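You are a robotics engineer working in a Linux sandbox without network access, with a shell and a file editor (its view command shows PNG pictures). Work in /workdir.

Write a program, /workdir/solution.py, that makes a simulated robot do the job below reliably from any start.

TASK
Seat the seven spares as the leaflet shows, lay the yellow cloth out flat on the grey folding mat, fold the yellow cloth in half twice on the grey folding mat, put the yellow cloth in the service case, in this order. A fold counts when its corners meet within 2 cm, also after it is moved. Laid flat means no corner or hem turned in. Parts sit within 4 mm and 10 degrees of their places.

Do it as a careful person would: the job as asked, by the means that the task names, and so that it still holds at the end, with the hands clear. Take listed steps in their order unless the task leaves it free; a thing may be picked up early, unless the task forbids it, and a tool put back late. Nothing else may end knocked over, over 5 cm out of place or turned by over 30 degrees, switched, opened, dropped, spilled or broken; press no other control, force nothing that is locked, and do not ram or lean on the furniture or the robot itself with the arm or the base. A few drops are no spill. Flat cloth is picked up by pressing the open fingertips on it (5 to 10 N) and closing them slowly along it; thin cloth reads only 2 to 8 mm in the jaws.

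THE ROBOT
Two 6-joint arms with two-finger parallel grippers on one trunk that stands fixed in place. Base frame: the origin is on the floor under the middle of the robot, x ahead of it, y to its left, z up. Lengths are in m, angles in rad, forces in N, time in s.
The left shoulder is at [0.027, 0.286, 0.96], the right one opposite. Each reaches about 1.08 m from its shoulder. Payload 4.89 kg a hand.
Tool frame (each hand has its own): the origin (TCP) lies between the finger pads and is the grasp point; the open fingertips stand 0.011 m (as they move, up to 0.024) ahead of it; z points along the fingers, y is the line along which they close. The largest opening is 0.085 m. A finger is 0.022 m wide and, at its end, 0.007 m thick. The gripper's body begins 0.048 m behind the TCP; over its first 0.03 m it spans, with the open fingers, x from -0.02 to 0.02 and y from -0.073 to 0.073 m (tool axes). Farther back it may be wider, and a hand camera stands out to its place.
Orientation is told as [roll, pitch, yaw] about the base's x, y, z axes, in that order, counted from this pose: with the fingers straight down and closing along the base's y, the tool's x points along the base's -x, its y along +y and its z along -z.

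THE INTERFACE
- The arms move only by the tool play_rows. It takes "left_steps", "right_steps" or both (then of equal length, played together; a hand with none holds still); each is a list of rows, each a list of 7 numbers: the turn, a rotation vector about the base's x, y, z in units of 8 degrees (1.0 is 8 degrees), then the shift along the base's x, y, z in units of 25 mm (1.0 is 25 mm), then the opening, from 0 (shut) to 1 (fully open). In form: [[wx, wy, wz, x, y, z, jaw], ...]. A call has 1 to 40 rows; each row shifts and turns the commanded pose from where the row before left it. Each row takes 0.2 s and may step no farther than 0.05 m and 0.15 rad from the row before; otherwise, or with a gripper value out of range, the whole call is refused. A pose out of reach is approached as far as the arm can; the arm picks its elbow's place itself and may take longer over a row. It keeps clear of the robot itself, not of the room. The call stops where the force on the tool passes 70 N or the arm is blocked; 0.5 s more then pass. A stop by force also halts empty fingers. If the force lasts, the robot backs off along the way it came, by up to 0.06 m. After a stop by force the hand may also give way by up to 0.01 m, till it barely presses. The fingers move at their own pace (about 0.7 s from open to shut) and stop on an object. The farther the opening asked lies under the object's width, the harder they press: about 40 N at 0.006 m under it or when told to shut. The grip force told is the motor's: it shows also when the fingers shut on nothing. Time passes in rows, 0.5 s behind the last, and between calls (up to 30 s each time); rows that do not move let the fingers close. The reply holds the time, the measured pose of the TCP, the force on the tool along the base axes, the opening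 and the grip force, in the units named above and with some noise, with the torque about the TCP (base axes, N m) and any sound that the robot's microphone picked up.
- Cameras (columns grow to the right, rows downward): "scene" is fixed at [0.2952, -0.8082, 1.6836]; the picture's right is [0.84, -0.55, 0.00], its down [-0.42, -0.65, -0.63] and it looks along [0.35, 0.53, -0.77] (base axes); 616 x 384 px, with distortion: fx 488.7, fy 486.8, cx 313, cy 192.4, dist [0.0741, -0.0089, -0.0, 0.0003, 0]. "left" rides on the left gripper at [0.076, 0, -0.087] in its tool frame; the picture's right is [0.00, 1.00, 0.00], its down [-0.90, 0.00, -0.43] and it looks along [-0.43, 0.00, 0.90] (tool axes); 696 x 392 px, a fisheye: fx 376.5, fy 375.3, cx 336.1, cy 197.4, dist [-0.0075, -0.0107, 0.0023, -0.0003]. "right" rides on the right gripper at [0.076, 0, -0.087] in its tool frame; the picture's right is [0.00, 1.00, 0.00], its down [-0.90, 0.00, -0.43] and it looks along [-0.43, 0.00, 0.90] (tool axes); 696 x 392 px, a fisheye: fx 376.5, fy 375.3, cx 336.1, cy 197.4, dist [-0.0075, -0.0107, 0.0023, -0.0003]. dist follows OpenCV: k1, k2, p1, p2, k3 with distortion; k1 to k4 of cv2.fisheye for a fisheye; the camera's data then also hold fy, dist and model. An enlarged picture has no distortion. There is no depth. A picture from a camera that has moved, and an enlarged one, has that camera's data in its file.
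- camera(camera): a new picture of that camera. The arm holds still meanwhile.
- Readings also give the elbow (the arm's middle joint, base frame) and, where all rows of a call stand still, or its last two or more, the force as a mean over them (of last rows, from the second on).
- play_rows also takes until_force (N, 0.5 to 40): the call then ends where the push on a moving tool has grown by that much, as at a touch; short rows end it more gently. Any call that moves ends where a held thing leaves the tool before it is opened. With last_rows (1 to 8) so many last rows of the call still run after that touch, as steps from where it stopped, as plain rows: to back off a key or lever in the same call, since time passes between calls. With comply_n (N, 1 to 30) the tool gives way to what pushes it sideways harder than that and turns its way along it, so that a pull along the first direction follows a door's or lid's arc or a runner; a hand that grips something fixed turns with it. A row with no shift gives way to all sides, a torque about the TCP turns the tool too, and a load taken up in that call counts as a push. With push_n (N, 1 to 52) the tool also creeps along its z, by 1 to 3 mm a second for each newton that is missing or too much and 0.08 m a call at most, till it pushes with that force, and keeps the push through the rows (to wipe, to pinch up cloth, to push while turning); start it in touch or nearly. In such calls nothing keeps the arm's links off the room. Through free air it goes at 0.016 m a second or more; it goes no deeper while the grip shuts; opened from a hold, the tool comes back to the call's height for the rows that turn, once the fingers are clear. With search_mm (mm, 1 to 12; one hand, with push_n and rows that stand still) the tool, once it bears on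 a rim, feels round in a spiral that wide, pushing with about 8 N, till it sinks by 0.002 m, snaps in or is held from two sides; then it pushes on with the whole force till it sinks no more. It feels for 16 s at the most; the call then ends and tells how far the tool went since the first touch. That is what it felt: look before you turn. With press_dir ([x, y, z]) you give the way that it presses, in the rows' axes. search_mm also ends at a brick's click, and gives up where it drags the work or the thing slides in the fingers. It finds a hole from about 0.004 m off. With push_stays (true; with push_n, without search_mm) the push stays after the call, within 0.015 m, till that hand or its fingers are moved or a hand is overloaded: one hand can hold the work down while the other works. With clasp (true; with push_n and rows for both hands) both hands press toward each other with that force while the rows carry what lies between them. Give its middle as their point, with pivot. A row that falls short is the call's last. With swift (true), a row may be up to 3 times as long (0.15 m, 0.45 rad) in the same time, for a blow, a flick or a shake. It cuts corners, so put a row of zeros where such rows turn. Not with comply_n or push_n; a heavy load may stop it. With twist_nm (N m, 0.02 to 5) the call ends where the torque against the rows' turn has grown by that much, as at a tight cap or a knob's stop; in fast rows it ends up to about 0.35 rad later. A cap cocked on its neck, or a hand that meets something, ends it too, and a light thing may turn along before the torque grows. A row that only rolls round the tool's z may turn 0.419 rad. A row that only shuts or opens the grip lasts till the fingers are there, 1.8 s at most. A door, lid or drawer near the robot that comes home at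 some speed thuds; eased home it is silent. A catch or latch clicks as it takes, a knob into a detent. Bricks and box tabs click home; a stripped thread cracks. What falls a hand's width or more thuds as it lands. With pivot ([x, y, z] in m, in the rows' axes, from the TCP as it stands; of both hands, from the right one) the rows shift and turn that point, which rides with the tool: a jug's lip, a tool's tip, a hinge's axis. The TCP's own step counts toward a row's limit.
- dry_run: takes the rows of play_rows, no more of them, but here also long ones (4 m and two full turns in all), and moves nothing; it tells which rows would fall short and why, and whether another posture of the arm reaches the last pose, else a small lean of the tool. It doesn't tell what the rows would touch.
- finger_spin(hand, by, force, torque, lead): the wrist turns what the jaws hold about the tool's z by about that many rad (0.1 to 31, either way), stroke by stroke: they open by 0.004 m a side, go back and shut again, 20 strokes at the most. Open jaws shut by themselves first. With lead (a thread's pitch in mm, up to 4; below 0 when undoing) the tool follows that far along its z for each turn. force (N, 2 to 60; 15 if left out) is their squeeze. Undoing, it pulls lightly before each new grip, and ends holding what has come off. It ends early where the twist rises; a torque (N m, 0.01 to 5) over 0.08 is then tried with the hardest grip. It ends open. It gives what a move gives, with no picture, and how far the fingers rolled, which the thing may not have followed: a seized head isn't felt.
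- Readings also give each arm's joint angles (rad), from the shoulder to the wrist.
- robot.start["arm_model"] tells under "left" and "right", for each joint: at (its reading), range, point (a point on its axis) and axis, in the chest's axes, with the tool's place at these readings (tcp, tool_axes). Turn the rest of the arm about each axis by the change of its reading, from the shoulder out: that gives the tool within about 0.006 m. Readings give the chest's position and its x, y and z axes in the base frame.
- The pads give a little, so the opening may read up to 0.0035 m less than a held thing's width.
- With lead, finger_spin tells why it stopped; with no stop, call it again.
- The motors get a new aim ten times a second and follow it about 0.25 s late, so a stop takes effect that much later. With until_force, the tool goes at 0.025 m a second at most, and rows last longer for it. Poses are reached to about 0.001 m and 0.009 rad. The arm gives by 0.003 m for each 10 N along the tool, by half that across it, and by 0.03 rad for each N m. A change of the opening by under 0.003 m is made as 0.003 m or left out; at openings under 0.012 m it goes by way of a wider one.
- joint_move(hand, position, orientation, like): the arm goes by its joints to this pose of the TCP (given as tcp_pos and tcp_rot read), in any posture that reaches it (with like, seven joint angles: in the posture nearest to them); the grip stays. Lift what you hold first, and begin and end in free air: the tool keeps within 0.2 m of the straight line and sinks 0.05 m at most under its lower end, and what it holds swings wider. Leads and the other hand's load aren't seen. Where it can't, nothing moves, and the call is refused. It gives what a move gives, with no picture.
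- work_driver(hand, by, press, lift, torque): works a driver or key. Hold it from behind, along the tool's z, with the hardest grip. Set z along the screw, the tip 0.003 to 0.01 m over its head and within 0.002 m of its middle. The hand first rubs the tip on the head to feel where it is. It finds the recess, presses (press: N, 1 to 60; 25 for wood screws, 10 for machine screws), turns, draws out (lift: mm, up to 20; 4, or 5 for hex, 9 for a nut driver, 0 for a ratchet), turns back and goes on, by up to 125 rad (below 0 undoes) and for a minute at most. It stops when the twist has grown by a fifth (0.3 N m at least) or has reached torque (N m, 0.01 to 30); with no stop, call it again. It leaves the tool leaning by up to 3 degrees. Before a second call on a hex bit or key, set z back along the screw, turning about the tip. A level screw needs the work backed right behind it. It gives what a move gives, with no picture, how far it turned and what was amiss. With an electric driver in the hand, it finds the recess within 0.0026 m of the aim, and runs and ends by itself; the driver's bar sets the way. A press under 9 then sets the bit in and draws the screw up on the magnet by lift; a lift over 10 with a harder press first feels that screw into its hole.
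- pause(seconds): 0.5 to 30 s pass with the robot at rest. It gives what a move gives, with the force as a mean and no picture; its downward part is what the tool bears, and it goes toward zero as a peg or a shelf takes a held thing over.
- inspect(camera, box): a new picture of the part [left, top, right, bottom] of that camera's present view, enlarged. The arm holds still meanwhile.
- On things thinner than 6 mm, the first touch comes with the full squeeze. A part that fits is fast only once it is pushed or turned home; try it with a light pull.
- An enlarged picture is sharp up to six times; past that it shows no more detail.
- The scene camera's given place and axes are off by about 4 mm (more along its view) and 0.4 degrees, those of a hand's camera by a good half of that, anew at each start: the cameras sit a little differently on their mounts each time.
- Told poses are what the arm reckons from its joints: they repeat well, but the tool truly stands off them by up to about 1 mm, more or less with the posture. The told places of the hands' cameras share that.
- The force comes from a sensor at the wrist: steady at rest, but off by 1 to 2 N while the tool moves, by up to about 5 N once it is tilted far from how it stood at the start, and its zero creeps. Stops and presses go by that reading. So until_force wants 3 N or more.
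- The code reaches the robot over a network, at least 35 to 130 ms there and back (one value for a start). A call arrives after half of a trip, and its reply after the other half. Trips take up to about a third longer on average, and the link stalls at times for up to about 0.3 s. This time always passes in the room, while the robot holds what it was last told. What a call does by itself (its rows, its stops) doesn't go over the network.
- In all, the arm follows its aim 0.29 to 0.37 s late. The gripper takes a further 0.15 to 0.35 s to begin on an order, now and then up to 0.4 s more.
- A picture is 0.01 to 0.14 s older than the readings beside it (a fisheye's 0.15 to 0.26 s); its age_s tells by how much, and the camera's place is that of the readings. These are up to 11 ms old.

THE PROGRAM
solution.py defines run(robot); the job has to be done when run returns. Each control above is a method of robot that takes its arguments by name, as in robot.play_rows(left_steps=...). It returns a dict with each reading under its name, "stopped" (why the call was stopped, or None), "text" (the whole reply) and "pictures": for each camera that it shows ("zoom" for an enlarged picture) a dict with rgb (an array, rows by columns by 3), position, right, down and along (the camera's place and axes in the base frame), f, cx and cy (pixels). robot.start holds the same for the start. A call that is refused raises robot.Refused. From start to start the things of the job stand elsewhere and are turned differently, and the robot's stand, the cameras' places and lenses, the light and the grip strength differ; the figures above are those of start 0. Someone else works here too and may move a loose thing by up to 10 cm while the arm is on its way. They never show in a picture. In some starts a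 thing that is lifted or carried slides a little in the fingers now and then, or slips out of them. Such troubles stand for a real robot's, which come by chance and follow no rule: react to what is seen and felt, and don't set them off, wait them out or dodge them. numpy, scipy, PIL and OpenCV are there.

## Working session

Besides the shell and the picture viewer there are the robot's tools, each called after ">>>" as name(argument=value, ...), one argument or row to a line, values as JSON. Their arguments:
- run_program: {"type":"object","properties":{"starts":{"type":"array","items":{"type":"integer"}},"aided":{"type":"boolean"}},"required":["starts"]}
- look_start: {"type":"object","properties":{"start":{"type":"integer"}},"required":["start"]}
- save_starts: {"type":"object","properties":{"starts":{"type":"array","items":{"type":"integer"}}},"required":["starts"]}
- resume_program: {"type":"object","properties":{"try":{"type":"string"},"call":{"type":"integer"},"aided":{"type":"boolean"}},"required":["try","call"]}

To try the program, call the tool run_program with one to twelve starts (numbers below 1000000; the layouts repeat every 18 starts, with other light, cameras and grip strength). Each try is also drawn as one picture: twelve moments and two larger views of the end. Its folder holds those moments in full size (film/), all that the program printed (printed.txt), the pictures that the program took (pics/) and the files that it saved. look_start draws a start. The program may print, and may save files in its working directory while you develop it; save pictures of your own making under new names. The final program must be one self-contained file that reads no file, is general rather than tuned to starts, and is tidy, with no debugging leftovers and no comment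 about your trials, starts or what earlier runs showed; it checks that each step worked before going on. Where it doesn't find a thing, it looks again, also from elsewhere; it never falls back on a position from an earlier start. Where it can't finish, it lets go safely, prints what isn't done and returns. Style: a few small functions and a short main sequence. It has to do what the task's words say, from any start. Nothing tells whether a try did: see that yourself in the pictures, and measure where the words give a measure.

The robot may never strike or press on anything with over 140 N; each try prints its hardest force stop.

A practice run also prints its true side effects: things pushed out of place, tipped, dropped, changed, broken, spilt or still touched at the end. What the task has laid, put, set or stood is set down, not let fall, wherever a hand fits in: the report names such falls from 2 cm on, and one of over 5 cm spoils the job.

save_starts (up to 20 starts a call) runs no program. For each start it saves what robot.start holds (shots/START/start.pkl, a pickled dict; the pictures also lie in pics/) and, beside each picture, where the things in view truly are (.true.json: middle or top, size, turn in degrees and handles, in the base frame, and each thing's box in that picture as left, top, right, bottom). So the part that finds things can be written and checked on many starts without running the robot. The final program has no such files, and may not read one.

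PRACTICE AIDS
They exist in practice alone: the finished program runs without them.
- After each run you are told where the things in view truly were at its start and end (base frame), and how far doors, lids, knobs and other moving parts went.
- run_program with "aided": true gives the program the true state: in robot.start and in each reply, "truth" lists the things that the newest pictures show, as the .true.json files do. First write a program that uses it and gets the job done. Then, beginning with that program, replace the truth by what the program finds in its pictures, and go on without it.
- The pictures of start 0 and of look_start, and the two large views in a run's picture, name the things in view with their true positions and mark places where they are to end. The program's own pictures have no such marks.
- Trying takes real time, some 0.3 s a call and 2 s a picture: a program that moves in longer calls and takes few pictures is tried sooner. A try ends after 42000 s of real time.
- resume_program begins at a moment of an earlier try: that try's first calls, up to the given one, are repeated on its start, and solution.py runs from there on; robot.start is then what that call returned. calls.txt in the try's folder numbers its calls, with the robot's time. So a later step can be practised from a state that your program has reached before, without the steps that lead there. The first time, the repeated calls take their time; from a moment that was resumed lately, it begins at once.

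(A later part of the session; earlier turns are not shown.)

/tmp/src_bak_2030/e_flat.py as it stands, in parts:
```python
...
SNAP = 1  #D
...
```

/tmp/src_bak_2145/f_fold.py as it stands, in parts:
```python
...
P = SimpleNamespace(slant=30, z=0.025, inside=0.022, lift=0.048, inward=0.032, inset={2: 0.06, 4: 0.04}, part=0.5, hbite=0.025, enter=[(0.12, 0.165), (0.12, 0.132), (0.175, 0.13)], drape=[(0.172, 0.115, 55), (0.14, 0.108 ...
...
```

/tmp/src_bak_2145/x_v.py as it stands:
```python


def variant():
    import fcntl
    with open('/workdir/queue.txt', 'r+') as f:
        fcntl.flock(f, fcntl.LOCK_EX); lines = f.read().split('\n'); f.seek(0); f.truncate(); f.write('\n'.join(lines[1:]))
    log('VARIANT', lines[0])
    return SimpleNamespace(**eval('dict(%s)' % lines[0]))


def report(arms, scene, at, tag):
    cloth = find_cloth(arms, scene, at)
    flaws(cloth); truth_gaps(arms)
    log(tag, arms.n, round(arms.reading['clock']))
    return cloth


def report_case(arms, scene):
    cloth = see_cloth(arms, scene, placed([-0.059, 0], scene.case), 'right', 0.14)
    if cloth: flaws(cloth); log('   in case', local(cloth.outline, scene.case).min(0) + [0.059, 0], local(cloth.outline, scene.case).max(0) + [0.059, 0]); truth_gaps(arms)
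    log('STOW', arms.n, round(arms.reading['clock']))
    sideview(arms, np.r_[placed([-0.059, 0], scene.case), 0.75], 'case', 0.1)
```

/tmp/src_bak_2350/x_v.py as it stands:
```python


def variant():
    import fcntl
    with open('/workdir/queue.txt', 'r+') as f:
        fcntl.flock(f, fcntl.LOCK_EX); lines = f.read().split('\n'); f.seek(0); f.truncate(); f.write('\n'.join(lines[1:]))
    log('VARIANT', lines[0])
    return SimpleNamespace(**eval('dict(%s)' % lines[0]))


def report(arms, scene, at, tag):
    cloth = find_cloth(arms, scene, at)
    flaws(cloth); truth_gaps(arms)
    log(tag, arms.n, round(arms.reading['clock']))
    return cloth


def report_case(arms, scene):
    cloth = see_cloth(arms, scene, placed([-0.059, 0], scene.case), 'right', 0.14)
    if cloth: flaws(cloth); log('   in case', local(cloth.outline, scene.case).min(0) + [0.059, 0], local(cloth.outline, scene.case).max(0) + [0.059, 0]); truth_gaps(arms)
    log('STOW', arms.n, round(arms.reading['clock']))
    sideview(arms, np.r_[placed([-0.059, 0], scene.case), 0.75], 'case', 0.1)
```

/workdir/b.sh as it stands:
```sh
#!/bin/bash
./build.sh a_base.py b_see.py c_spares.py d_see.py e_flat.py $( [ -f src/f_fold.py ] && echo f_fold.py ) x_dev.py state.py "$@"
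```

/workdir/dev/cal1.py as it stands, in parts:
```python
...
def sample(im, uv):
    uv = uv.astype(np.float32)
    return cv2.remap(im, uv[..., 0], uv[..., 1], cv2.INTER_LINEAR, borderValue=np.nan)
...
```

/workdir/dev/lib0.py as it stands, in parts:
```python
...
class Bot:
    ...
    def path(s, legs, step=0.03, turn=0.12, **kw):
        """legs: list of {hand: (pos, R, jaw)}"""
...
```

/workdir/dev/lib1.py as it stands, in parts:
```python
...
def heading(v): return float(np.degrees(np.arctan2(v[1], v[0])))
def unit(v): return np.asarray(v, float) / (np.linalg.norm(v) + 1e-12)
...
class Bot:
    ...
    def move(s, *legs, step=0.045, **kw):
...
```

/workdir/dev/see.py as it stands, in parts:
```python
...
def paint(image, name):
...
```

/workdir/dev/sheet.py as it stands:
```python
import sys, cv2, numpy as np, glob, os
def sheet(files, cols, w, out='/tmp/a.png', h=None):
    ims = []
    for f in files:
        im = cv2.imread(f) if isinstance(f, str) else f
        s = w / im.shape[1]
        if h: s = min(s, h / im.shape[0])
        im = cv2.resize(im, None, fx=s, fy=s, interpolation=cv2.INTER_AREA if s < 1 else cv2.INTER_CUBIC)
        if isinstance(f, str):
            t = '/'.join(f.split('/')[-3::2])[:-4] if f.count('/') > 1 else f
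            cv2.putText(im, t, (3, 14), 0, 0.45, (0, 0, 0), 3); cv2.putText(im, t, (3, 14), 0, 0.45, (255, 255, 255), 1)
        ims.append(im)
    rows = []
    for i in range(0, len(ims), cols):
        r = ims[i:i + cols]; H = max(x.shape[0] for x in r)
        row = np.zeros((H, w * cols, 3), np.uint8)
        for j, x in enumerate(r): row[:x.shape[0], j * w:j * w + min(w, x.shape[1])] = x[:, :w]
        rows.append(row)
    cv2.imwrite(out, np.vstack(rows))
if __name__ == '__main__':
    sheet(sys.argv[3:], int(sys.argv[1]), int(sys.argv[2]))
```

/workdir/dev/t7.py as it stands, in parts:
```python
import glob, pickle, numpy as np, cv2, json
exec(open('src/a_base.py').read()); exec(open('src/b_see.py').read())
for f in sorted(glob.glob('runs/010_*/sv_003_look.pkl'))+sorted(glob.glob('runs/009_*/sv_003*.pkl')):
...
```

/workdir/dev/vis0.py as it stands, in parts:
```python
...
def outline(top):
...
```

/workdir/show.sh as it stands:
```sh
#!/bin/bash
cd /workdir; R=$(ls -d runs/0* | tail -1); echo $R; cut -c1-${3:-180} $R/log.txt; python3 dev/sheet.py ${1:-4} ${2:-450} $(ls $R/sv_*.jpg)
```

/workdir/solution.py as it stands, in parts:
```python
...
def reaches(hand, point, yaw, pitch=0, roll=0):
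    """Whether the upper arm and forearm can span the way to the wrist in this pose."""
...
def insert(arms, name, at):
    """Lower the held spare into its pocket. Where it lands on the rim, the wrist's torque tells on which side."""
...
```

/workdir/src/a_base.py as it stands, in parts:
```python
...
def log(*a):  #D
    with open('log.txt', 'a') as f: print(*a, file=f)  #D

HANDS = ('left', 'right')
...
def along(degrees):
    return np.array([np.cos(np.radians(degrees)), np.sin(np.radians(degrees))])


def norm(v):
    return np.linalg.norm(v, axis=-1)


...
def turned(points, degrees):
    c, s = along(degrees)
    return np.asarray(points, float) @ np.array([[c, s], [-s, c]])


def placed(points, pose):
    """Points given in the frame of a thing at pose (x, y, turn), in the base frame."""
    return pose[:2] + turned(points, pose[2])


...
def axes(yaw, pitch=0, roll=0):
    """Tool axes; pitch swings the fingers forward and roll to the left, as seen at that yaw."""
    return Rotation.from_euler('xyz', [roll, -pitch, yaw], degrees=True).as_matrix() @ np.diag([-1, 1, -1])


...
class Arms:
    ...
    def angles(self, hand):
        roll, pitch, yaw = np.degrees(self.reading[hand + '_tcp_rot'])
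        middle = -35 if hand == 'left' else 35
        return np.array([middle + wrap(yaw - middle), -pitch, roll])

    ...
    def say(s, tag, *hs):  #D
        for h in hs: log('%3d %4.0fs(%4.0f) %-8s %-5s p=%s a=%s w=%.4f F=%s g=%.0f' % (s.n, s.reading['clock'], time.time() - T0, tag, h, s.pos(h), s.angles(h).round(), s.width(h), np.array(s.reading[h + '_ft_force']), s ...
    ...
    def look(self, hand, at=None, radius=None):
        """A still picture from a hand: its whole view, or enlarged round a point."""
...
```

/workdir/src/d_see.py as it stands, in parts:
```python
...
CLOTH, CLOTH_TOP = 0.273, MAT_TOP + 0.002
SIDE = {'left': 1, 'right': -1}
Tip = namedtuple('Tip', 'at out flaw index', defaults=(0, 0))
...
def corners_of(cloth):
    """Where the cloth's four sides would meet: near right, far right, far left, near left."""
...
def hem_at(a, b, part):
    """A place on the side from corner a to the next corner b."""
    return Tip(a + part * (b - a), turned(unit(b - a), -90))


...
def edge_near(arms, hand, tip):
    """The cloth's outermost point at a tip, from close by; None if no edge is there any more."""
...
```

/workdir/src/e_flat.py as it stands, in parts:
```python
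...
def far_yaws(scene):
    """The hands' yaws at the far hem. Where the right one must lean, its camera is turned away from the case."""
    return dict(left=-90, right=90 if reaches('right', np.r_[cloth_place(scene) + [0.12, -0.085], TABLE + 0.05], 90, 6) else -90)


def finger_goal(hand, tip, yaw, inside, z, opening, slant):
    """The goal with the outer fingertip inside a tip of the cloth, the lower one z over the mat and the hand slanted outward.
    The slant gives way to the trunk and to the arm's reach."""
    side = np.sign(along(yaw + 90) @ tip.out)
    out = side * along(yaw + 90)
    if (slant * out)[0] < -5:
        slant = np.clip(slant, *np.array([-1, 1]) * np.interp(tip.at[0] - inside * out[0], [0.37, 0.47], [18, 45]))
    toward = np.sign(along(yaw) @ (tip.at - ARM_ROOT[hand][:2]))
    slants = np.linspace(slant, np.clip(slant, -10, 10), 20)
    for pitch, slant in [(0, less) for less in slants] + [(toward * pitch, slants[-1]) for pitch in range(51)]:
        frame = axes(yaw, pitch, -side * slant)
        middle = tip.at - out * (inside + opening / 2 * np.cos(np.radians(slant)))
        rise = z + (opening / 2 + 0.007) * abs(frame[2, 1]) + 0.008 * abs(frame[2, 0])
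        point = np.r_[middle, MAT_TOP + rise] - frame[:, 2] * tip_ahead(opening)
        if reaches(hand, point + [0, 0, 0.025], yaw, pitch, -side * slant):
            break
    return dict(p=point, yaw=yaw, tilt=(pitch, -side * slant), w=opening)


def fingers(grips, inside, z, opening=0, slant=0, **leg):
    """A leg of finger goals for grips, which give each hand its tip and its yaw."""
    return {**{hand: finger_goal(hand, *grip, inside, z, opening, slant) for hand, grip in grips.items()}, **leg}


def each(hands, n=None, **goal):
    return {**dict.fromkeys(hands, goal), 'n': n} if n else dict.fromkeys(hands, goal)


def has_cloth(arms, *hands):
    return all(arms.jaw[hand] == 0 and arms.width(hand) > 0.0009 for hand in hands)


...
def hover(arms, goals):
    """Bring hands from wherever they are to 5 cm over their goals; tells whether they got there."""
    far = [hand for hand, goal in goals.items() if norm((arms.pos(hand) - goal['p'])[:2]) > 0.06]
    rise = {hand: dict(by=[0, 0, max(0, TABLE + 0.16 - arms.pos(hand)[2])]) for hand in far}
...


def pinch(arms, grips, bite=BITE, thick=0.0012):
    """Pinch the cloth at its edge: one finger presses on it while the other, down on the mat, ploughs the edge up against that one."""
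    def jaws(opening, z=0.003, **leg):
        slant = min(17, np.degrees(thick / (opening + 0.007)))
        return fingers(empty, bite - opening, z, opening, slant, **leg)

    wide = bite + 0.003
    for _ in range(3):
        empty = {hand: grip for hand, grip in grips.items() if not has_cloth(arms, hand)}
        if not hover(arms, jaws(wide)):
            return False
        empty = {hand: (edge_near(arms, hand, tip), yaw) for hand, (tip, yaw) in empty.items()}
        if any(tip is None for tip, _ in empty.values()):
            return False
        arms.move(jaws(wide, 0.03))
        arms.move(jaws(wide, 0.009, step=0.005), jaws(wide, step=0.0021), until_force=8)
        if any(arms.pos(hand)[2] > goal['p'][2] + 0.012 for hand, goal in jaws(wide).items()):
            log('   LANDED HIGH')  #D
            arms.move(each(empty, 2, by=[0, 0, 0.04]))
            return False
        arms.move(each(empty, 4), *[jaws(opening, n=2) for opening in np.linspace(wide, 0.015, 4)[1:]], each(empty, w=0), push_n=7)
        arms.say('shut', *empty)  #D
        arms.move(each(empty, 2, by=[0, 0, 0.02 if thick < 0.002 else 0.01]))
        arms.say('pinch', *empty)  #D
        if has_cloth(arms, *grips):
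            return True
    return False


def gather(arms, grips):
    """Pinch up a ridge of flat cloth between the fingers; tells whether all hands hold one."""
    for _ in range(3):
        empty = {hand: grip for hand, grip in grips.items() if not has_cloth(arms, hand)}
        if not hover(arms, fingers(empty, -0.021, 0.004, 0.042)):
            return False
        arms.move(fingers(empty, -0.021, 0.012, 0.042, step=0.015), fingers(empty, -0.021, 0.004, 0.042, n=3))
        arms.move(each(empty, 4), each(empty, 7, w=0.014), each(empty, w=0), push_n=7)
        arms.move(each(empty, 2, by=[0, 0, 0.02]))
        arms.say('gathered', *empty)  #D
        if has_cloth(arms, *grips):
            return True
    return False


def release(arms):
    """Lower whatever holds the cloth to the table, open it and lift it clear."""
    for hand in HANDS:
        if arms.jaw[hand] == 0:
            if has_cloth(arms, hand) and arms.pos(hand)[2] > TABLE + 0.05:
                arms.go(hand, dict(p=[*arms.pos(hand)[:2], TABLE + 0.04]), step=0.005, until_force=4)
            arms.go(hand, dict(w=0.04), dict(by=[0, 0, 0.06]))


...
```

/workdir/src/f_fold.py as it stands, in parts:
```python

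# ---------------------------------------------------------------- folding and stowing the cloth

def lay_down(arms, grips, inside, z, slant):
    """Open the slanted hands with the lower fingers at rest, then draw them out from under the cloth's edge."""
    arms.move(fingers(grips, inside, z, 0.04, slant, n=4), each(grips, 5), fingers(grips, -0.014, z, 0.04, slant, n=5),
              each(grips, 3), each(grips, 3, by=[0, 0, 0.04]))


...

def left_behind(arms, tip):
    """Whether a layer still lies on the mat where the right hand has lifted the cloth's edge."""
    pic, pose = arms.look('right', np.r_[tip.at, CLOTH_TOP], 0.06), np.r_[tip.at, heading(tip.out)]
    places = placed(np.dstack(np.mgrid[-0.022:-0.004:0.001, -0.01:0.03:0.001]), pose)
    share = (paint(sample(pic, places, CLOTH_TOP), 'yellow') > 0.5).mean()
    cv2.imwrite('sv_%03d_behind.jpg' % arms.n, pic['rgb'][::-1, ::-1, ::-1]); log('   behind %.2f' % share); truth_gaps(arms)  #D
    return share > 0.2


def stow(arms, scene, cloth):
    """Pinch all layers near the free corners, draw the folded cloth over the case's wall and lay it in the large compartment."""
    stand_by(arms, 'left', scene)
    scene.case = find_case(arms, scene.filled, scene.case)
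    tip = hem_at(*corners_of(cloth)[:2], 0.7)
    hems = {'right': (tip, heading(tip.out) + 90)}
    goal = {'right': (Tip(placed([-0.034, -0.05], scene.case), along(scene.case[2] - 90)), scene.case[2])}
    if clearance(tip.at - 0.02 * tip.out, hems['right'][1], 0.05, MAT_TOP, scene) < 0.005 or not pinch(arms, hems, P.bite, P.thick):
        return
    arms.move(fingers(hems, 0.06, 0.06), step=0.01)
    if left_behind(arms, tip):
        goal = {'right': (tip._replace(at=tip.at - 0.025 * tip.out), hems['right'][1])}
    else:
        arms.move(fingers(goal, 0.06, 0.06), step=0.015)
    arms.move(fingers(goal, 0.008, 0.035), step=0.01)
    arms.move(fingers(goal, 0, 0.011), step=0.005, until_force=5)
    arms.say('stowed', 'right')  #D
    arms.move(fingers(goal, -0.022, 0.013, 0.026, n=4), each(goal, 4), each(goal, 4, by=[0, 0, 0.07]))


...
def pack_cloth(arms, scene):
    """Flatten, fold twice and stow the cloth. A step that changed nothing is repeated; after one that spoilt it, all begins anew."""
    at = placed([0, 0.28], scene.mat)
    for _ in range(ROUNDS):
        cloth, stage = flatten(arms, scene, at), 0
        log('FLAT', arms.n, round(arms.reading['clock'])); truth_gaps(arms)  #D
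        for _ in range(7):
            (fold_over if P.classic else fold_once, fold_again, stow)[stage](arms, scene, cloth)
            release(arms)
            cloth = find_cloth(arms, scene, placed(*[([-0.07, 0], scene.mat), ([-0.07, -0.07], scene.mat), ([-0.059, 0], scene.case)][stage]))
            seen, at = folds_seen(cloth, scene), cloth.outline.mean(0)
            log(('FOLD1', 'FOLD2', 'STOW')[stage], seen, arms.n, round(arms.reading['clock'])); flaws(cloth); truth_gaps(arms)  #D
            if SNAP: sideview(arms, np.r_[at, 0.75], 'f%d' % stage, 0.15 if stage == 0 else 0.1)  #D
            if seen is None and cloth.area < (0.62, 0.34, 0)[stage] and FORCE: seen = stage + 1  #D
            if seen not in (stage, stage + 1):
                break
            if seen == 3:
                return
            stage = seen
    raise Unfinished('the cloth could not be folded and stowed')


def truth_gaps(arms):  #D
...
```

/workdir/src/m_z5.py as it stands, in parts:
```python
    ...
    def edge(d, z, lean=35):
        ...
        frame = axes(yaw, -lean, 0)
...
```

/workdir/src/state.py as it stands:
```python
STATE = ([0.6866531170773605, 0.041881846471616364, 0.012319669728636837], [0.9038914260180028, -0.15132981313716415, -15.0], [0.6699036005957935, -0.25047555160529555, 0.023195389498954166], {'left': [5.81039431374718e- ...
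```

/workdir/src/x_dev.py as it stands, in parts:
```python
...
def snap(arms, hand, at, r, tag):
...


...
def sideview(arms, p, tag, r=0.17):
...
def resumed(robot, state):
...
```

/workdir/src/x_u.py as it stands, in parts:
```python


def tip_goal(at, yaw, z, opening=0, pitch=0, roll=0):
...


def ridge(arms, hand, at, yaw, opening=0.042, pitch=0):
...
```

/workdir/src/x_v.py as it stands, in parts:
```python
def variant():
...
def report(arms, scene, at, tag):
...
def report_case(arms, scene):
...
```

View /tmp/a.png

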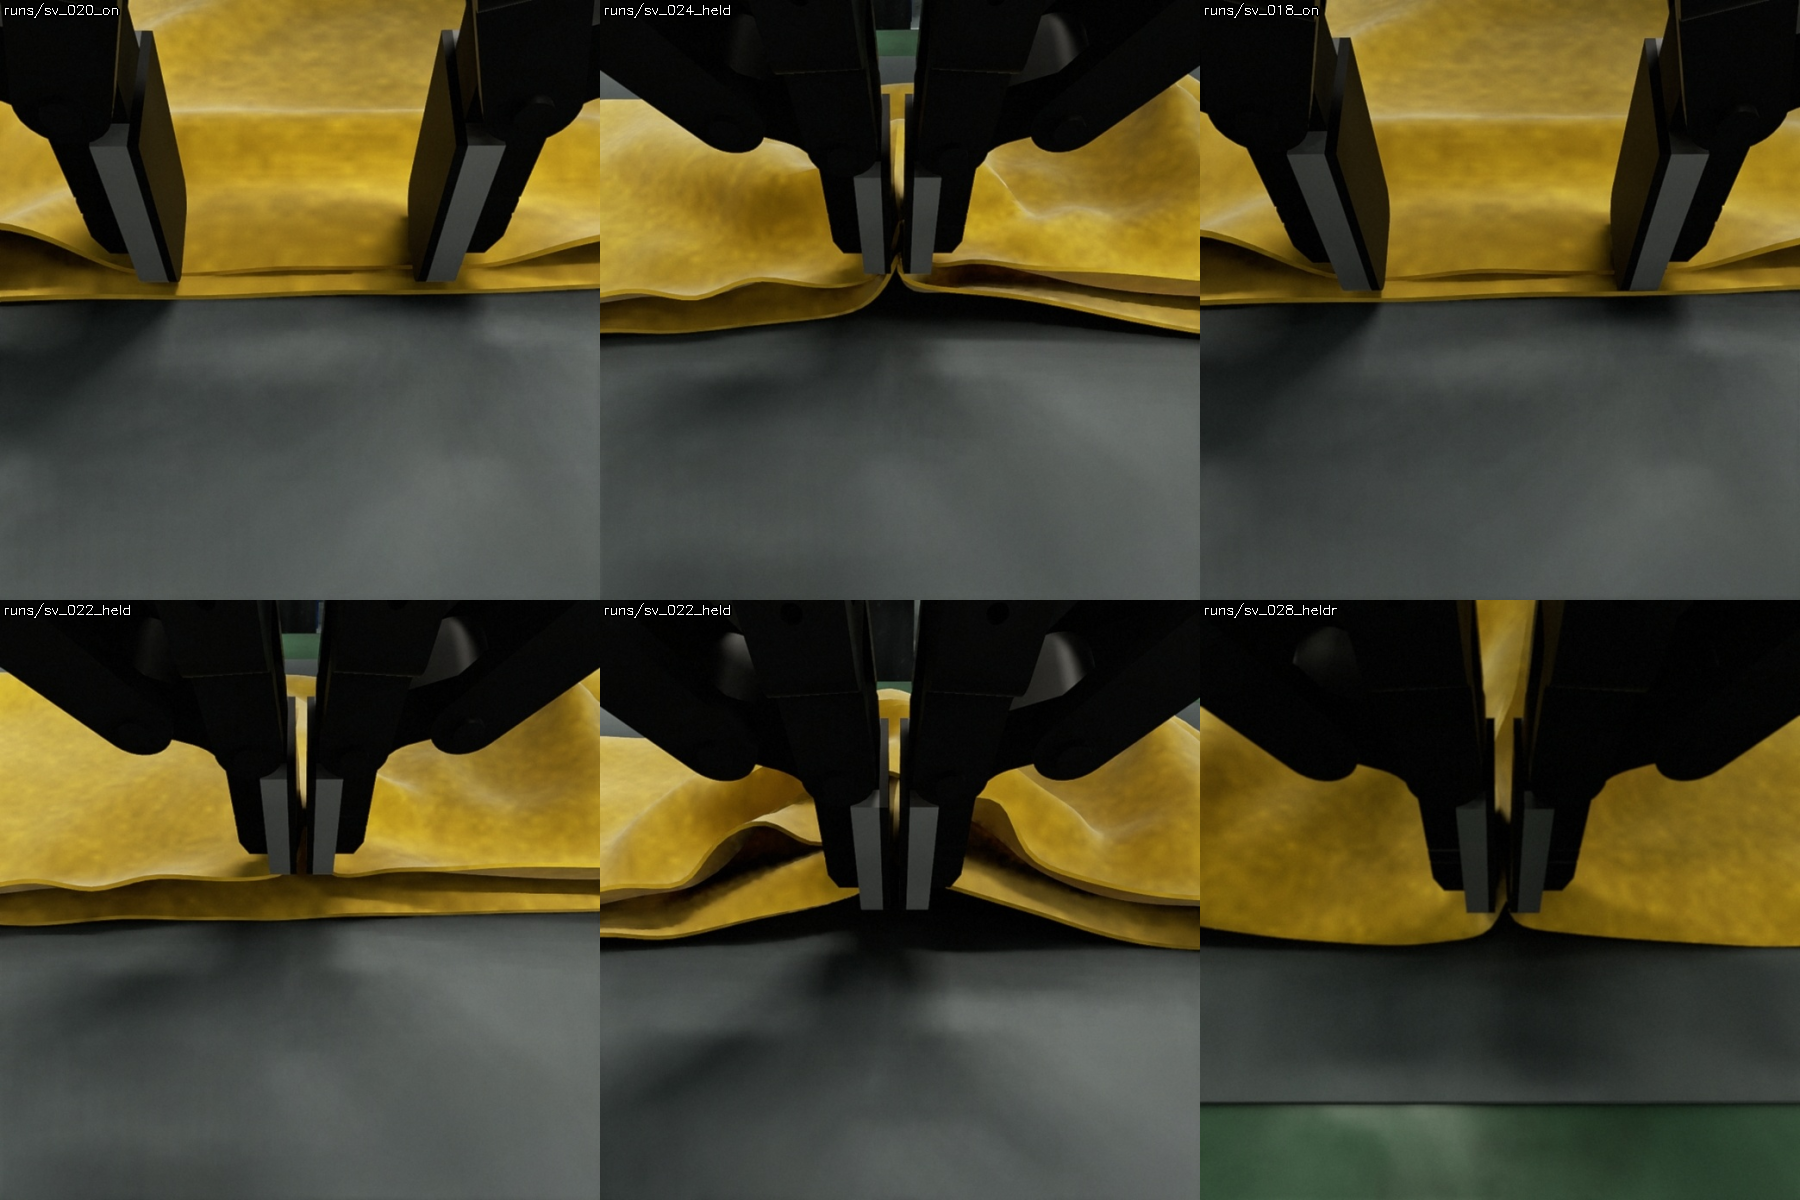

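```bash
cd /workdir; cat > src/m_u3.py <<'EOF'


def run(robot):
    V = variant()
    arms, scene = resumed(robot, STATE)
    cloth = report(arms, scene, scene.mat[:2] - [0.07, 0], 'START')
    nr, fr, fl, nl = corners_of(cloth)
    C, M = (nr + nl) / 2, (fr + fl) / 2
    out = unit(M - C); way = heading(out); L, R = 'left', 'right'
    c = C + 0.013 * out
    arms.move({L: dict(by=[0, 0.15, 0])})
    hover(arms, {R: tip_goal(c, way, 0.004, V.open, 10)})
    ridge(arms, R, c, way, V.open, pitch=10)
    hover(arms, {L: tip_goal(M + 0.03 * out, way - 180, 0.0, 0.06, 25)})
    arms.move({L: tip_goal(M + 0.03 * out, way - 180, 0.02, 0.06, 25)})
    snap(arms, L, np.r_[M - 0.02 * out, 0.76], 0.07, 'a')
    arms.move({R: tip_goal(c, way, 0.004, 0, 30), 'n': 4}); snap(arms, L, np.r_[M - 0.02 * out, 0.76], 0.07, 'b')
    arms.move({R: tip_goal(c, way, 0.03, 0, 30), 'n': 4}); snap(arms, L, np.r_[M - 0.02 * out, 0.76], 0.07, 'c')
    sideview(arms, np.r_[(M + C) / 2, 0.76], 'c', 0.12)
    arms.move({R: tip_goal(c, way, 0.06, 0, 30), 'n': 4}); snap(arms, L, np.r_[M - 0.02 * out, 0.76], 0.07, 'd')
    sideview(arms, np.r_[(M + C) / 2, 0.76], 'd', 0.12)
    arms.move({R: tip_goal(c, way, 0.004, 0, 20), 'n': 8}); snap(arms, L, np.r_[M - 0.02 * out, 0.76], 0.07, 'e')
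    sideview(arms, np.r_[(M + C) / 2, 0.76], 'e', 0.12)
EOF
./b.sh x_v.py x_u.py m_u3.py; echo "open=0.06" > queue.txt
```

```text
1543 solution.py
```

>>> resume_program(
  try="072_start9",
  call=126,
  aided=true,
)

```text
start 9: the program ran to its end; ended at 290 s after 29 calls; force stops 0; side effects: sk cloth is still touched; picture: runs/077_start9/film.png
truly, at the start (base frame, m): oil bottle middle [0.596, -0.418, 0.782], turned -74.0 degrees; grease pot middle [0.727, -0.577, 0.762], turned 83.0 degrees; filter cartridge middle [0.535, -0.46, 0.764], turned -36.0 degrees; spare relay middle [0.771, -0.384, 0.762], turned -3.0 degrees; shock absorber middle [0.689, -0.383, 0.77], turned -36.0 degrees; suction cup middle [0.827, -0.437, 0.761], turned 128.0 degrees; suction cup middle [0.541, -0.405, 0.761], turned -92.0 degrees; yellow cloth middle [0.605, 0.3, 0.759], its own corners [[0.656, 0.361, 0.741], [0.65, 0.301, 0.741], [0.52, 0.244, 0.741], [0.649, 0.259, 0.741]], 24% lying open; grey folding mat top [0.688, 0.043, 0.742], turned -90.0 degrees; case top [0.611, -0.25, 0.744], turned -90.0 degrees; service case middle [0.67, -0.25, 0.752], turned -90.0 degrees; leaflet middle [0.996, -0.174, 0.873], turned -104.0 degrees
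truly, at the end (base frame, m): oil bottle middle [0.596, -0.418, 0.782], turned -74.0 degrees; grease pot middle [0.727, -0.577, 0.762], turned 83.0 degrees; filter cartridge middle [0.535, -0.46, 0.764], turned -36.0 degrees; spare relay middle [0.771, -0.384, 0.762], turned -3.0 degrees; shock absorber middle [0.689, -0.383, 0.77], turned -36.0 degrees; suction cup middle [0.827, -0.437, 0.761], turned 128.0 degrees; suction cup middle [0.541, -0.405, 0.761], turned -92.0 degrees; yellow cloth middle [0.599, 0.069, 0.75], its own corners [[0.65, -0.051, 0.751], [0.651, 0.178, 0.75], [0.651, 0.195, 0.744], [0.656, -0.051, 0.743]], 40% lying open; grey folding mat top [0.688, 0.043, 0.742], turned -90.0 degrees; case top [0.611, -0.25, 0.744], turned -90.0 degrees; service case middle [0.67, -0.25, 0.752], turned -90.0 degrees; leaflet middle [0.996, -0.174, 0.873], turned -104.0 degrees
```

```bash
cd /workdir; ./show.sh 3 600
```

```text
runs/077_start9
VARIANT open=0.06
   cloth 5 left area 0.51 0.51 [[0.681, -0.078, 0.753], [0.675, 0.197, 0.753], [0.671, 0.207, 0.743], [0.685, -0.065, 0.743]]
   flaws [([0.548, 0.205], 135, 65), ([0.682, 0.207], 46, 20)] sides [0.1435 0.2857 0.1314 0.279 ] diag [0.314 0.314]
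   GAPS [275, 272, 15, 17, 285, 262] 2d [275, 272, 11, 14, 285, 262] z [10. 10.  0.  0.] 0.51
START 5 256
  9  270s(  38) ridge    right p=[0.559  0.0646 0.7686] a=[ 0. 10.  0.] w=0.0087 F=[2.6 1.2 6.1] g=18
   snap 13 a 0.46 [[0.653, -0.069, 0.754], [0.662, 0.195, 0.752], [0.663, 0.208, 0.744], [0.666, -0.065, 0.743]]
   snap 16 b 0.46 [[0.654, -0.065, 0.754], [0.661, 0.192, 0.753], [0.662, 0.207, 0.744], [0.665, -0.064, 0.743]]
   snap 19 c 0.45 [[0.655, -0.06, 0.753], [0.662, 0.188, 0.751], [0.662, 0.205, 0.744], [0.664, -0.061, 0.743]]
   side 21 c [[[0.655, -0.06, 0.753], [0.662, 0.188, 0.751], [0.662, 0.205, 0.744], [0.664, -0.061, 0.743]]]
   snap 24 d 0.4 [[0.65, -0.048, 0.745], [0.653, 0.177, 0.75], [0.651, 0.195, 0.744], [0.656, -0.05, 0.743]]
   side 25 d [[[0.65, -0.048, 0.745], [0.653, 0.177, 0.75], [0.651, 0.195, 0.744], [0.656, -0.05, 0.743]]]
   snap 28 e 0.4 [[0.65, -0.051, 0.751], [0.651, 0.178, 0.75], [0.651, 0.195, 0.744], [0.656, -0.051, 0.743]]
   side 29 e [[[0.65, -0.051, 0.751], [0.651, 0.178, 0.75], [0.651, 0.195, 0.744], [0.656, -0.051, 0.743]]]
```

View /tmp/a.png

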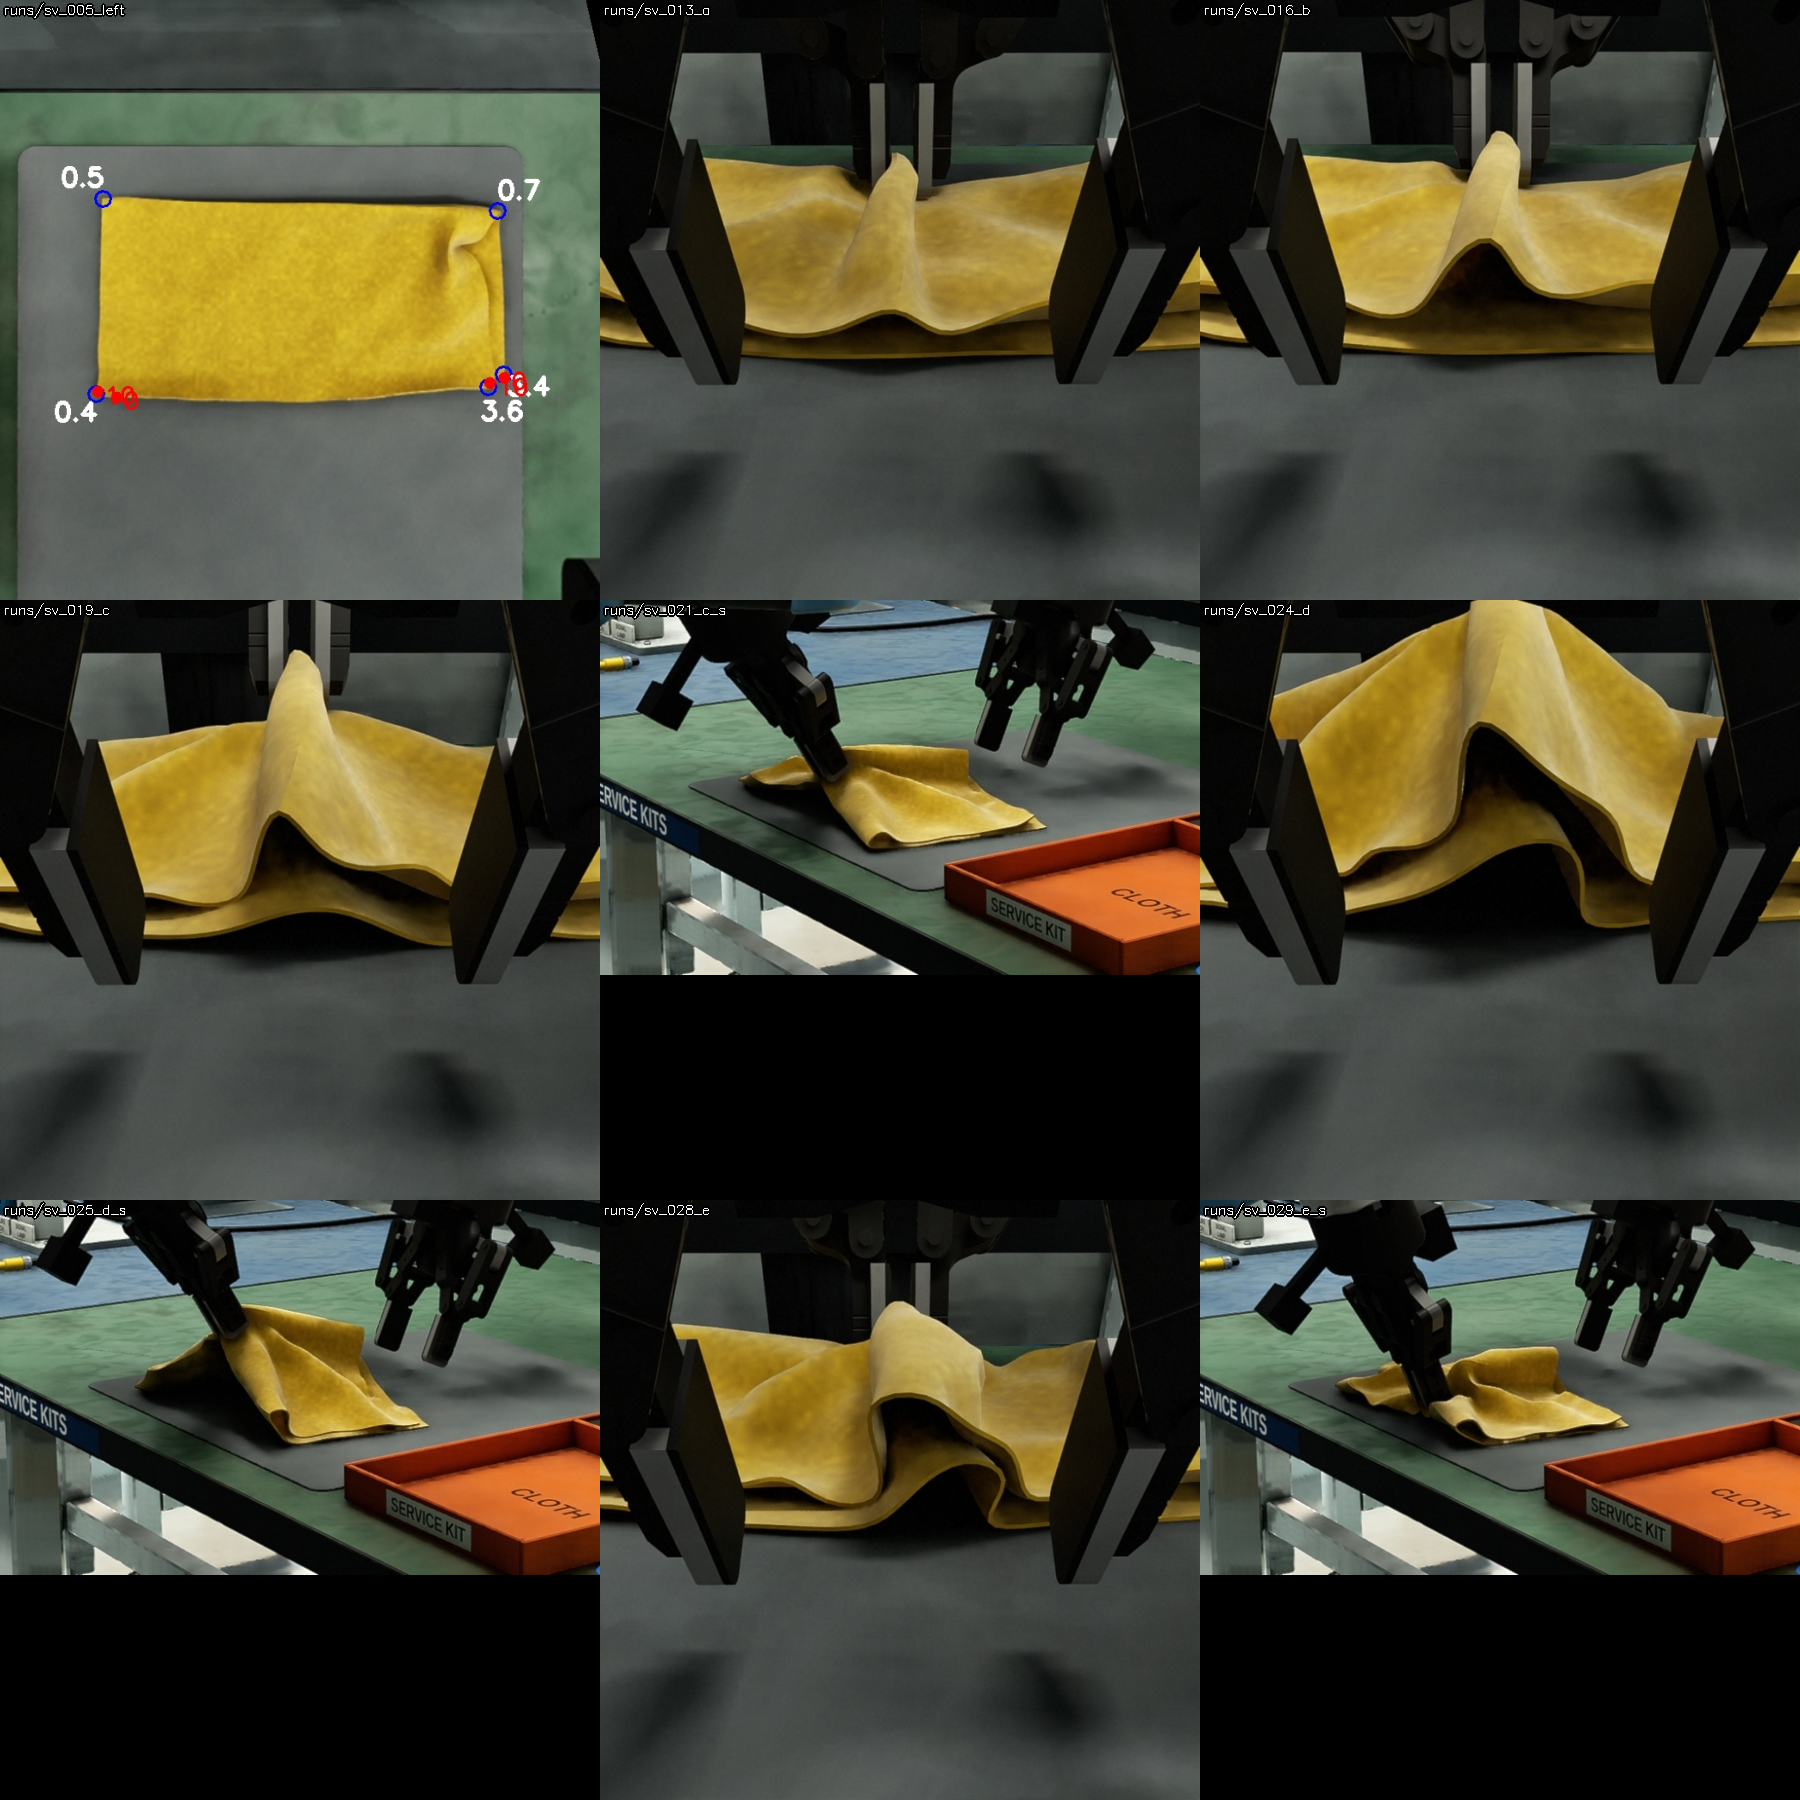

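```bash
cd /workdir; cat > /tmp/r.py <<'EOF'
import sys; sys.path.insert(0,'/workdir')
from solution import *
mats={0:(0.688,-0.007),1:(0.788,0.143),2:(0.638,0.143),3:(0.788,0.093),4:(0.738,-0.007),8:(0.788,-0.007),13:(0.738,0.193),17:(0.488,0.143)}
for k,m in mats.items():
    out=[]
    for dx,dy in ((-0.009,0.02),(-0.03,0.02),(-0.03,0.035)):
        M=np.array(m)+[dx,dy]
        out.append(max([p for p in range(-20,50) if reaches('left',tip_goal(M,-180,0.03,0.042,p)['p'],-180,p)] or [None]))
    print(k,m,out)
EOF
python3 /tmp/r.py
```

```text
0 (0.688, -0.007) [38, 43, 44]
1 (0.788, 0.143) [29, 34, 35]
2 (0.638, 0.143) [49, 49, 49]
3 (0.788, 0.093) [26, 30, 31]
4 (0.738, -0.007) [27, 32, 33]
8 (0.788, -0.007) [17, 22, 23]
13 (0.738, 0.193) [43, 48, 49]
17 (0.488, 0.143) [49, 49, 49]
```

```bash
cd /workdir; cp -r src /tmp/src_bak_0130; python3 - <<'EOF'
import re
p='src/a_base.py'; s=open(p).read()
s=s.replace("""Rotation.from_euler('xyz', [roll, -pitch, yaw], degrees=True).as_matrix()""","""Rotation.from_euler('yxz', [-pitch, roll, yaw], degrees=True).as_matrix()""")
s=s.replace("""        roll, pitch, yaw = np.degrees(self.reading[hand + '_tcp_rot'])
""","""        pitch, roll, yaw = Rotation.from_euler('xyz', self.reading[hand + '_tcp_rot']).as_euler('yxz', degrees=True)
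""")
open(p,'w').write(s)
p='src/e_flat.py'; s=open(p).read()
s=s.replace("def finger_goal(hand, tip, yaw, inside, z, opening, slant):","def finger_goal(hand, inside, z, opening, slant, tip, yaw, pitch=0):")
s=s.replace("for pitch, slant in [(0, less) for less in slants] + [(toward * pitch, slants[-1]) for pitch in range(51)]:","for pitch, slant in [(pitch, less) for less in slants] + [(pitch + toward * more, slants[-1]) for more in range(51)]:")
s=s.replace('''which give each hand its tip and its yaw."""
    return {**{hand: finger_goal(hand, *grip, inside, z, opening, slant)''','''which give each hand its tip, its yaw and perhaps a pitch."""
    return {**{hand: finger_goal(hand, inside, z, opening, slant, *grip)''')
a=s.index("def gather(arms, grips):"); b=s.index("def release(arms):")
s=s[:a]+s[b:]
s=s.replace('''def pinch(arms, grips''','''def close_along(arms, hands, *legs):
    """Press the fingertips on the cloth and shut them along it by way of the legs."""
    arms.move(each(hands, 4), *legs, each(hands, w=0), push_n=7)
    if arms.reading['stopped']:
        arms.move(each(hands, w=0), push_n=7)


def pinch(arms, grips''')
s=s.replace("arms.move(each(empty, 4), *[jaws(opening, n=2) for opening in np.linspace(wide, 0.015, 4)[1:]], each(empty, w=0), push_n=7)","close_along(arms, empty, *[jaws(opening, n=2) for opening in np.linspace(wide, 0.015, 4)[1:]])")
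open(p,'w').write(s)

p='src/f_fold.py'; s=open(p).read()
a=s.index("def lay_down"); b=s.index("def left_behind")
new='''def straddle(grips, z, **leg):
    """A leg with the fingers open to both sides of each tip."""
    return fingers(grips, -RIDGE / 2, z, RIDGE, **leg)


def land(arms, grips):
    arms.move(straddle(grips, 0.012, step=0.015), straddle(grips, 0.004, n=3))


def gather(arms, grips):
    """Pinch up a ridge of flat cloth between the fingers; tells whether all hands hold one."""
    for _ in range(3):
        empty = {hand: grip for hand, grip in grips.items() if not has_cloth(arms, hand)}
        if not hover(arms, straddle(empty, 0.004)):
            return False
        land(arms, empty)
        close_along(arms, empty, each(empty, 7, w=0.014))
        arms.move(fingers(empty, 0, 0.02, n=3))
        arms.say('gathered', *empty)  #D
        if has_cloth(arms, *grips):
            return True
    return False


def left_behind(arms, hand, tip):
    """Whether a layer still lies on the mat where a hand has lifted the cloth's edge."""
    pic, pose = arms.look(hand, np.r_[tip.at, CLOTH_TOP], 0.06), np.r_[tip.at, heading(tip.out)]
    places = placed(np.dstack(np.mgrid[-0.012:-0.002:0.001, -0.01:0.01:0.001]), pose)
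    share = (paint(sample(pic, places, CLOTH_TOP), 'yellow') > 0.5).mean()
    cv2.imwrite('sv_%03d_behind.jpg' % arms.n, pic['rgb'][::-1, ::-1, ::-1]); log('   behind %.2f' % share); truth_gaps(arms)  #D
    return share > 0.2


def gather_hems(arms, tip):
    """Gather both hems of the doubled cloth in the left hand; gives its grip or None.
    The upper layer would slide on the lower one, so it is pushed back and the fingertips' outer edges drag the lower one."""
    def grip(inside):
        return {'left': (Tip(tip.at - inside * tip.out, turned(tip.out, 90)), heading(tip.out) - 180, P.pitch)}

    for _ in range(3):
        upper = hover(arms, straddle(grip(0.018), 0.004)) and edge_near(arms, 'left', tip)
        if not upper:
            return None
        tip, bare = upper, 0
        land(arms, grip(0.018))
        while tip and bare < P.bare - 0.002:
            arms.move(each(['left'], 4), each(['left'], 5, by=[*(bare - P.bare) * tip.out, 0]), each(['left'], 2), push_n=4)
            lower = edge_near(arms, 'left', tip)
            bare, tip = P.bare - max(0, (tip.at - lower.at) @ tip.out), lower
        arms.move(each(['left'], 2, by=[0, 0, 0.01]))
        land(arms, grip(P.inside))
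        if SNAP: arms.move(each(['left'], 4), push_n=7, push_stays=True); snap(arms, 'left', np.r_[tip.at - 0.01 * tip.out, 0.75], 0.05, 'on')  #D
        close_along(arms, ['left'], each(['left'], 7, w=0.014))
        arms.move(fingers(grip(P.inside), 0, 0.02, n=3))
        arms.say('hems', 'left')  #D
        if has_cloth(arms, 'left') and not left_behind(arms, 'left', tip):
            return grip(P.inside)['left']
        arms.move(fingers(grip(P.inside), 0, 0.004, n=4))
        arms.move(each(['left'], 3), each(['left'], 7, w=RIDGE + 0.01), each(['left'], 3), push_n=4)
    return None


def drape(arms, scene, grips, slack):
    """Lift the cloth by the ridge that both hands hold, so that its halves hang together, and draw it down toward the robot."""
    span = grips['left'][0].at - grips['right'][0].at
    start, turn = grips['right'][0].at + span / 2, heading(span) - 90
    end = scene.mat[:2] + np.clip([0.48 - scene.mat[0], 0.3 * (0.11 - scene.mat[1])], [-0.155, -0.02], [-0.04, 0.02])
    run_up = min(0.28, scene.mat[0] + 0.15 - end[0])

    def line(part, middle):
        return {hand: (Tip(middle + SIDE[hand] * (norm(span) - slack) / 2 * along(90 + part * turn), along(180 + part * turn)),
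                       yaw - (1 - part) * turn, *pitch) for hand, (_, yaw, *pitch) in grips.items()}

    arms.move(fingers(line(1, start), 0, 0.04), fingers(line(1, start), 0, 0.15), step=0.015)
    arms.say('up', *HANDS)  #D
    arms.move(*[fingers(line(part, end + [run_up, 0] + part * (start - end - [run_up, 0])), 0, 0.15, 0, P.slant * (1 - part))
                for part in (0.75, 0.5, 0.25, 0)], step=0.02)
    if has_cloth(arms, *HANDS):
        if SNAP: sideview(arms, np.r_[end + [run_up, 0], 0.82], 'hang', 0.15)  #D
        crease = line(0, end)
        path = (run_up - 0.02, 0.135, P.slant), (0.6 * run_up, 0.105, P.slant), (0.1, 0.072, P.slant), (0.055, 0.04, 32), (0.023, 0.014, 45)
        arms.move(*[fingers(crease, inside, z, 0, slant) for inside, z, slant in path], step=0.015)
        arms.say('draped', *HANDS)  #D
        if SNAP: sideview(arms, np.r_[end + [0.06, 0], 0.76], 'draped', 0.12)  #D
        arms.move(fingers(crease, 0.023, 0.014, 0.04, 45, n=4), each(HANDS, 5), fingers(crease, -0.014, 0.014, 0.04, 45, n=5),
                  each(HANDS, 3), each(HANDS, 3, by=[0, 0, 0.04]))


def fold_once(arms, scene, cloth):
    """Fold the flat cloth along its middle line from left to right."""
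    near_right, far_right, far_left, near_left = corners_of(cloth)
    line, yaws = ((near_left + far_left) / 2, (near_right + far_right) / 2), far_yaws(scene)
    turn = heading(line[0] - line[1]) - 90
    grips = {hand: (hem_at(*line, 0.5 - P.span * side), yaws[hand] + turn) for hand, side in SIDE.items()}
    if gather(arms, grips):
        drape(arms, scene, grips, P.slack1)


def fold_again(arms, scene, cloth):
    """Fold the doubled cloth along the line from the middle of its hems to the middle of its crease."""
    near_right, far_right, far_left, near_left = corners_of(cloth)
    hems, crease = (far_right + far_left) / 2, (near_right + near_left) / 2
    out = unit(hems - crease)
    grips = dict(left=gather_hems(arms, Tip(hems, out)), right=(Tip(crease + 0.013 * out, turned(out, 90)), heading(out), 15))
    if grips['left'] and gather(arms, grips):
        drape(arms, scene, grips, P.slack2)
ROUNDS = 1; SNAP = 1; FORCE = 1; P = SimpleNamespace(bite=0.045, thick=0.0078, span=0.4, slant=25, pitch=23, bare=0.012, inside=0.012, slack1=0, slack2=0.006)  #D


'''
c=s.index("def stow(")
s=s[:a]+new+s[c:]
s=s.replace("# ---------------------------------------------------------------- folding and stowing the cloth\n\n","# ---------------------------------------------------------------- folding and stowing the cloth\n\nRIDGE = 0.042\n\n\n")
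s=s.replace("(fold_over if P.classic else fold_once, fold_again, stow)","(fold_once, fold_again, stow)")
s=s.replace("if left_behind(arms, tip):","if left_behind(arms, 'right', tip):")
s=s.replace("tip = hem_at(*corners_of(cloth)[:2], 0.7)","tip = hem_at(*corners_of(cloth)[:2], 0.5)")
open(p,'w').write(s)
EOF
cat > src/m_u4.py <<'EOF'


def run(robot):
    vars(P).update(vars(variant()))
    arms, scene = resumed(robot, STATE)
    cloth = report(arms, scene, scene.mat[:2] - [0.07, 0], 'START')
    if cloth.area > 0.8:
        fold_once(arms, scene, cloth); release(arms)
        cloth = report(arms, scene, scene.mat[:2] - [0.07, 0], 'FOLD1')
    fold_again(arms, scene, cloth); release(arms)
    cloth = report(arms, scene, scene.mat[:2] - [0.07, 0], 'FOLD2')
    sideview(arms, np.r_[cloth.outline.mean(0), 0.75], 'e', 0.1)
    if getattr(P, 'stow', 0):
        stow(arms, scene, cloth); release(arms); report_case(arms, scene)
EOF
./b.sh x_v.py m_u4.py; echo "stow=1" > queue.txt
```

```text
1529 solution.py
```

>>> resume_program(
  try="072_start9",
  call=126,
  aided=true,
)

```text
start 9: the program crashed; ended at 343 s after 63 calls; force stops 0; side effects: sk cloth is still touched; picture: runs/078_start9/film.png
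truly, at the start (base frame, m): oil bottle middle [0.596, -0.418, 0.782], turned -74.0 degrees; grease pot middle [0.727, -0.577, 0.762], turned 83.0 degrees; filter cartridge middle [0.535, -0.46, 0.764], turned -36.0 degrees; spare relay middle [0.771, -0.384, 0.762], turned -3.0 degrees; shock absorber middle [0.689, -0.383, 0.77], turned -36.0 degrees; suction cup middle [0.827, -0.437, 0.761], turned 128.0 degrees; suction cup middle [0.541, -0.405, 0.761], turned -92.0 degrees; yellow cloth middle [0.605, 0.3, 0.759], its own corners [[0.656, 0.361, 0.741], [0.65, 0.301, 0.741], [0.52, 0.244, 0.741], [0.649, 0.259, 0.741]], 24% lying open; grey folding mat top [0.688, 0.043, 0.742], turned -90.0 degrees; case top [0.611, -0.25, 0.744], turned -90.0 degrees; service case middle [0.67, -0.25, 0.752], turned -90.0 degrees; leaflet middle [0.996, -0.174, 0.873], turned -104.0 degrees
truly, at the end (base frame, m): oil bottle middle [0.596, -0.418, 0.782], turned -74.0 degrees; grease pot middle [0.727, -0.577, 0.762], turned 83.0 degrees; filter cartridge middle [0.535, -0.46, 0.764], turned -36.0 degrees; spare relay middle [0.771, -0.384, 0.762], turned -3.0 degrees; shock absorber middle [0.689, -0.383, 0.77], turned -36.0 degrees; suction cup middle [0.827, -0.437, 0.761], turned 128.0 degrees; suction cup middle [0.541, -0.405, 0.761], turned -92.0 degrees; yellow cloth middle [0.575, 0.063, 0.749], its own corners [[0.616, 0.002, 0.75], [0.612, 0.125, 0.751], [0.665, 0.204, 0.743], [0.677, -0.059, 0.743]], 55% lying open; grey folding mat top [0.688, 0.043, 0.742], turned -90.0 degrees; case top [0.611, -0.25, 0.744], turned -90.0 degrees; service case middle [0.67, -0.25, 0.752], turned -90.0 degrees
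Traceback (most recent call last):
  File "solution.py", line 1525, in run
    fold_again(arms, scene, cloth); release(arms)
    ~~~~~~~~~~^^^^^^^^^^^^^^^^^^^^
  File "solution.py", line 1366, in fold_again
    grips = dict(left=gather_hems(arms, Tip(hems, out)), right=(Tip(crease + 0.013 * out, turned(out, 90)), heading(out), 15))
                      ~~~~~~~~~~~^^^^^^^^^^^^^^^^^^^^^^
  File "solution.py", line 1311, in gather_hems
    bare, tip = P.bare - max(0, (tip.at - lower.at) @ tip.out), lower
                                          ^^^^^^^^
AttributeError: 'NoneType' object has no attribute 'at'
```

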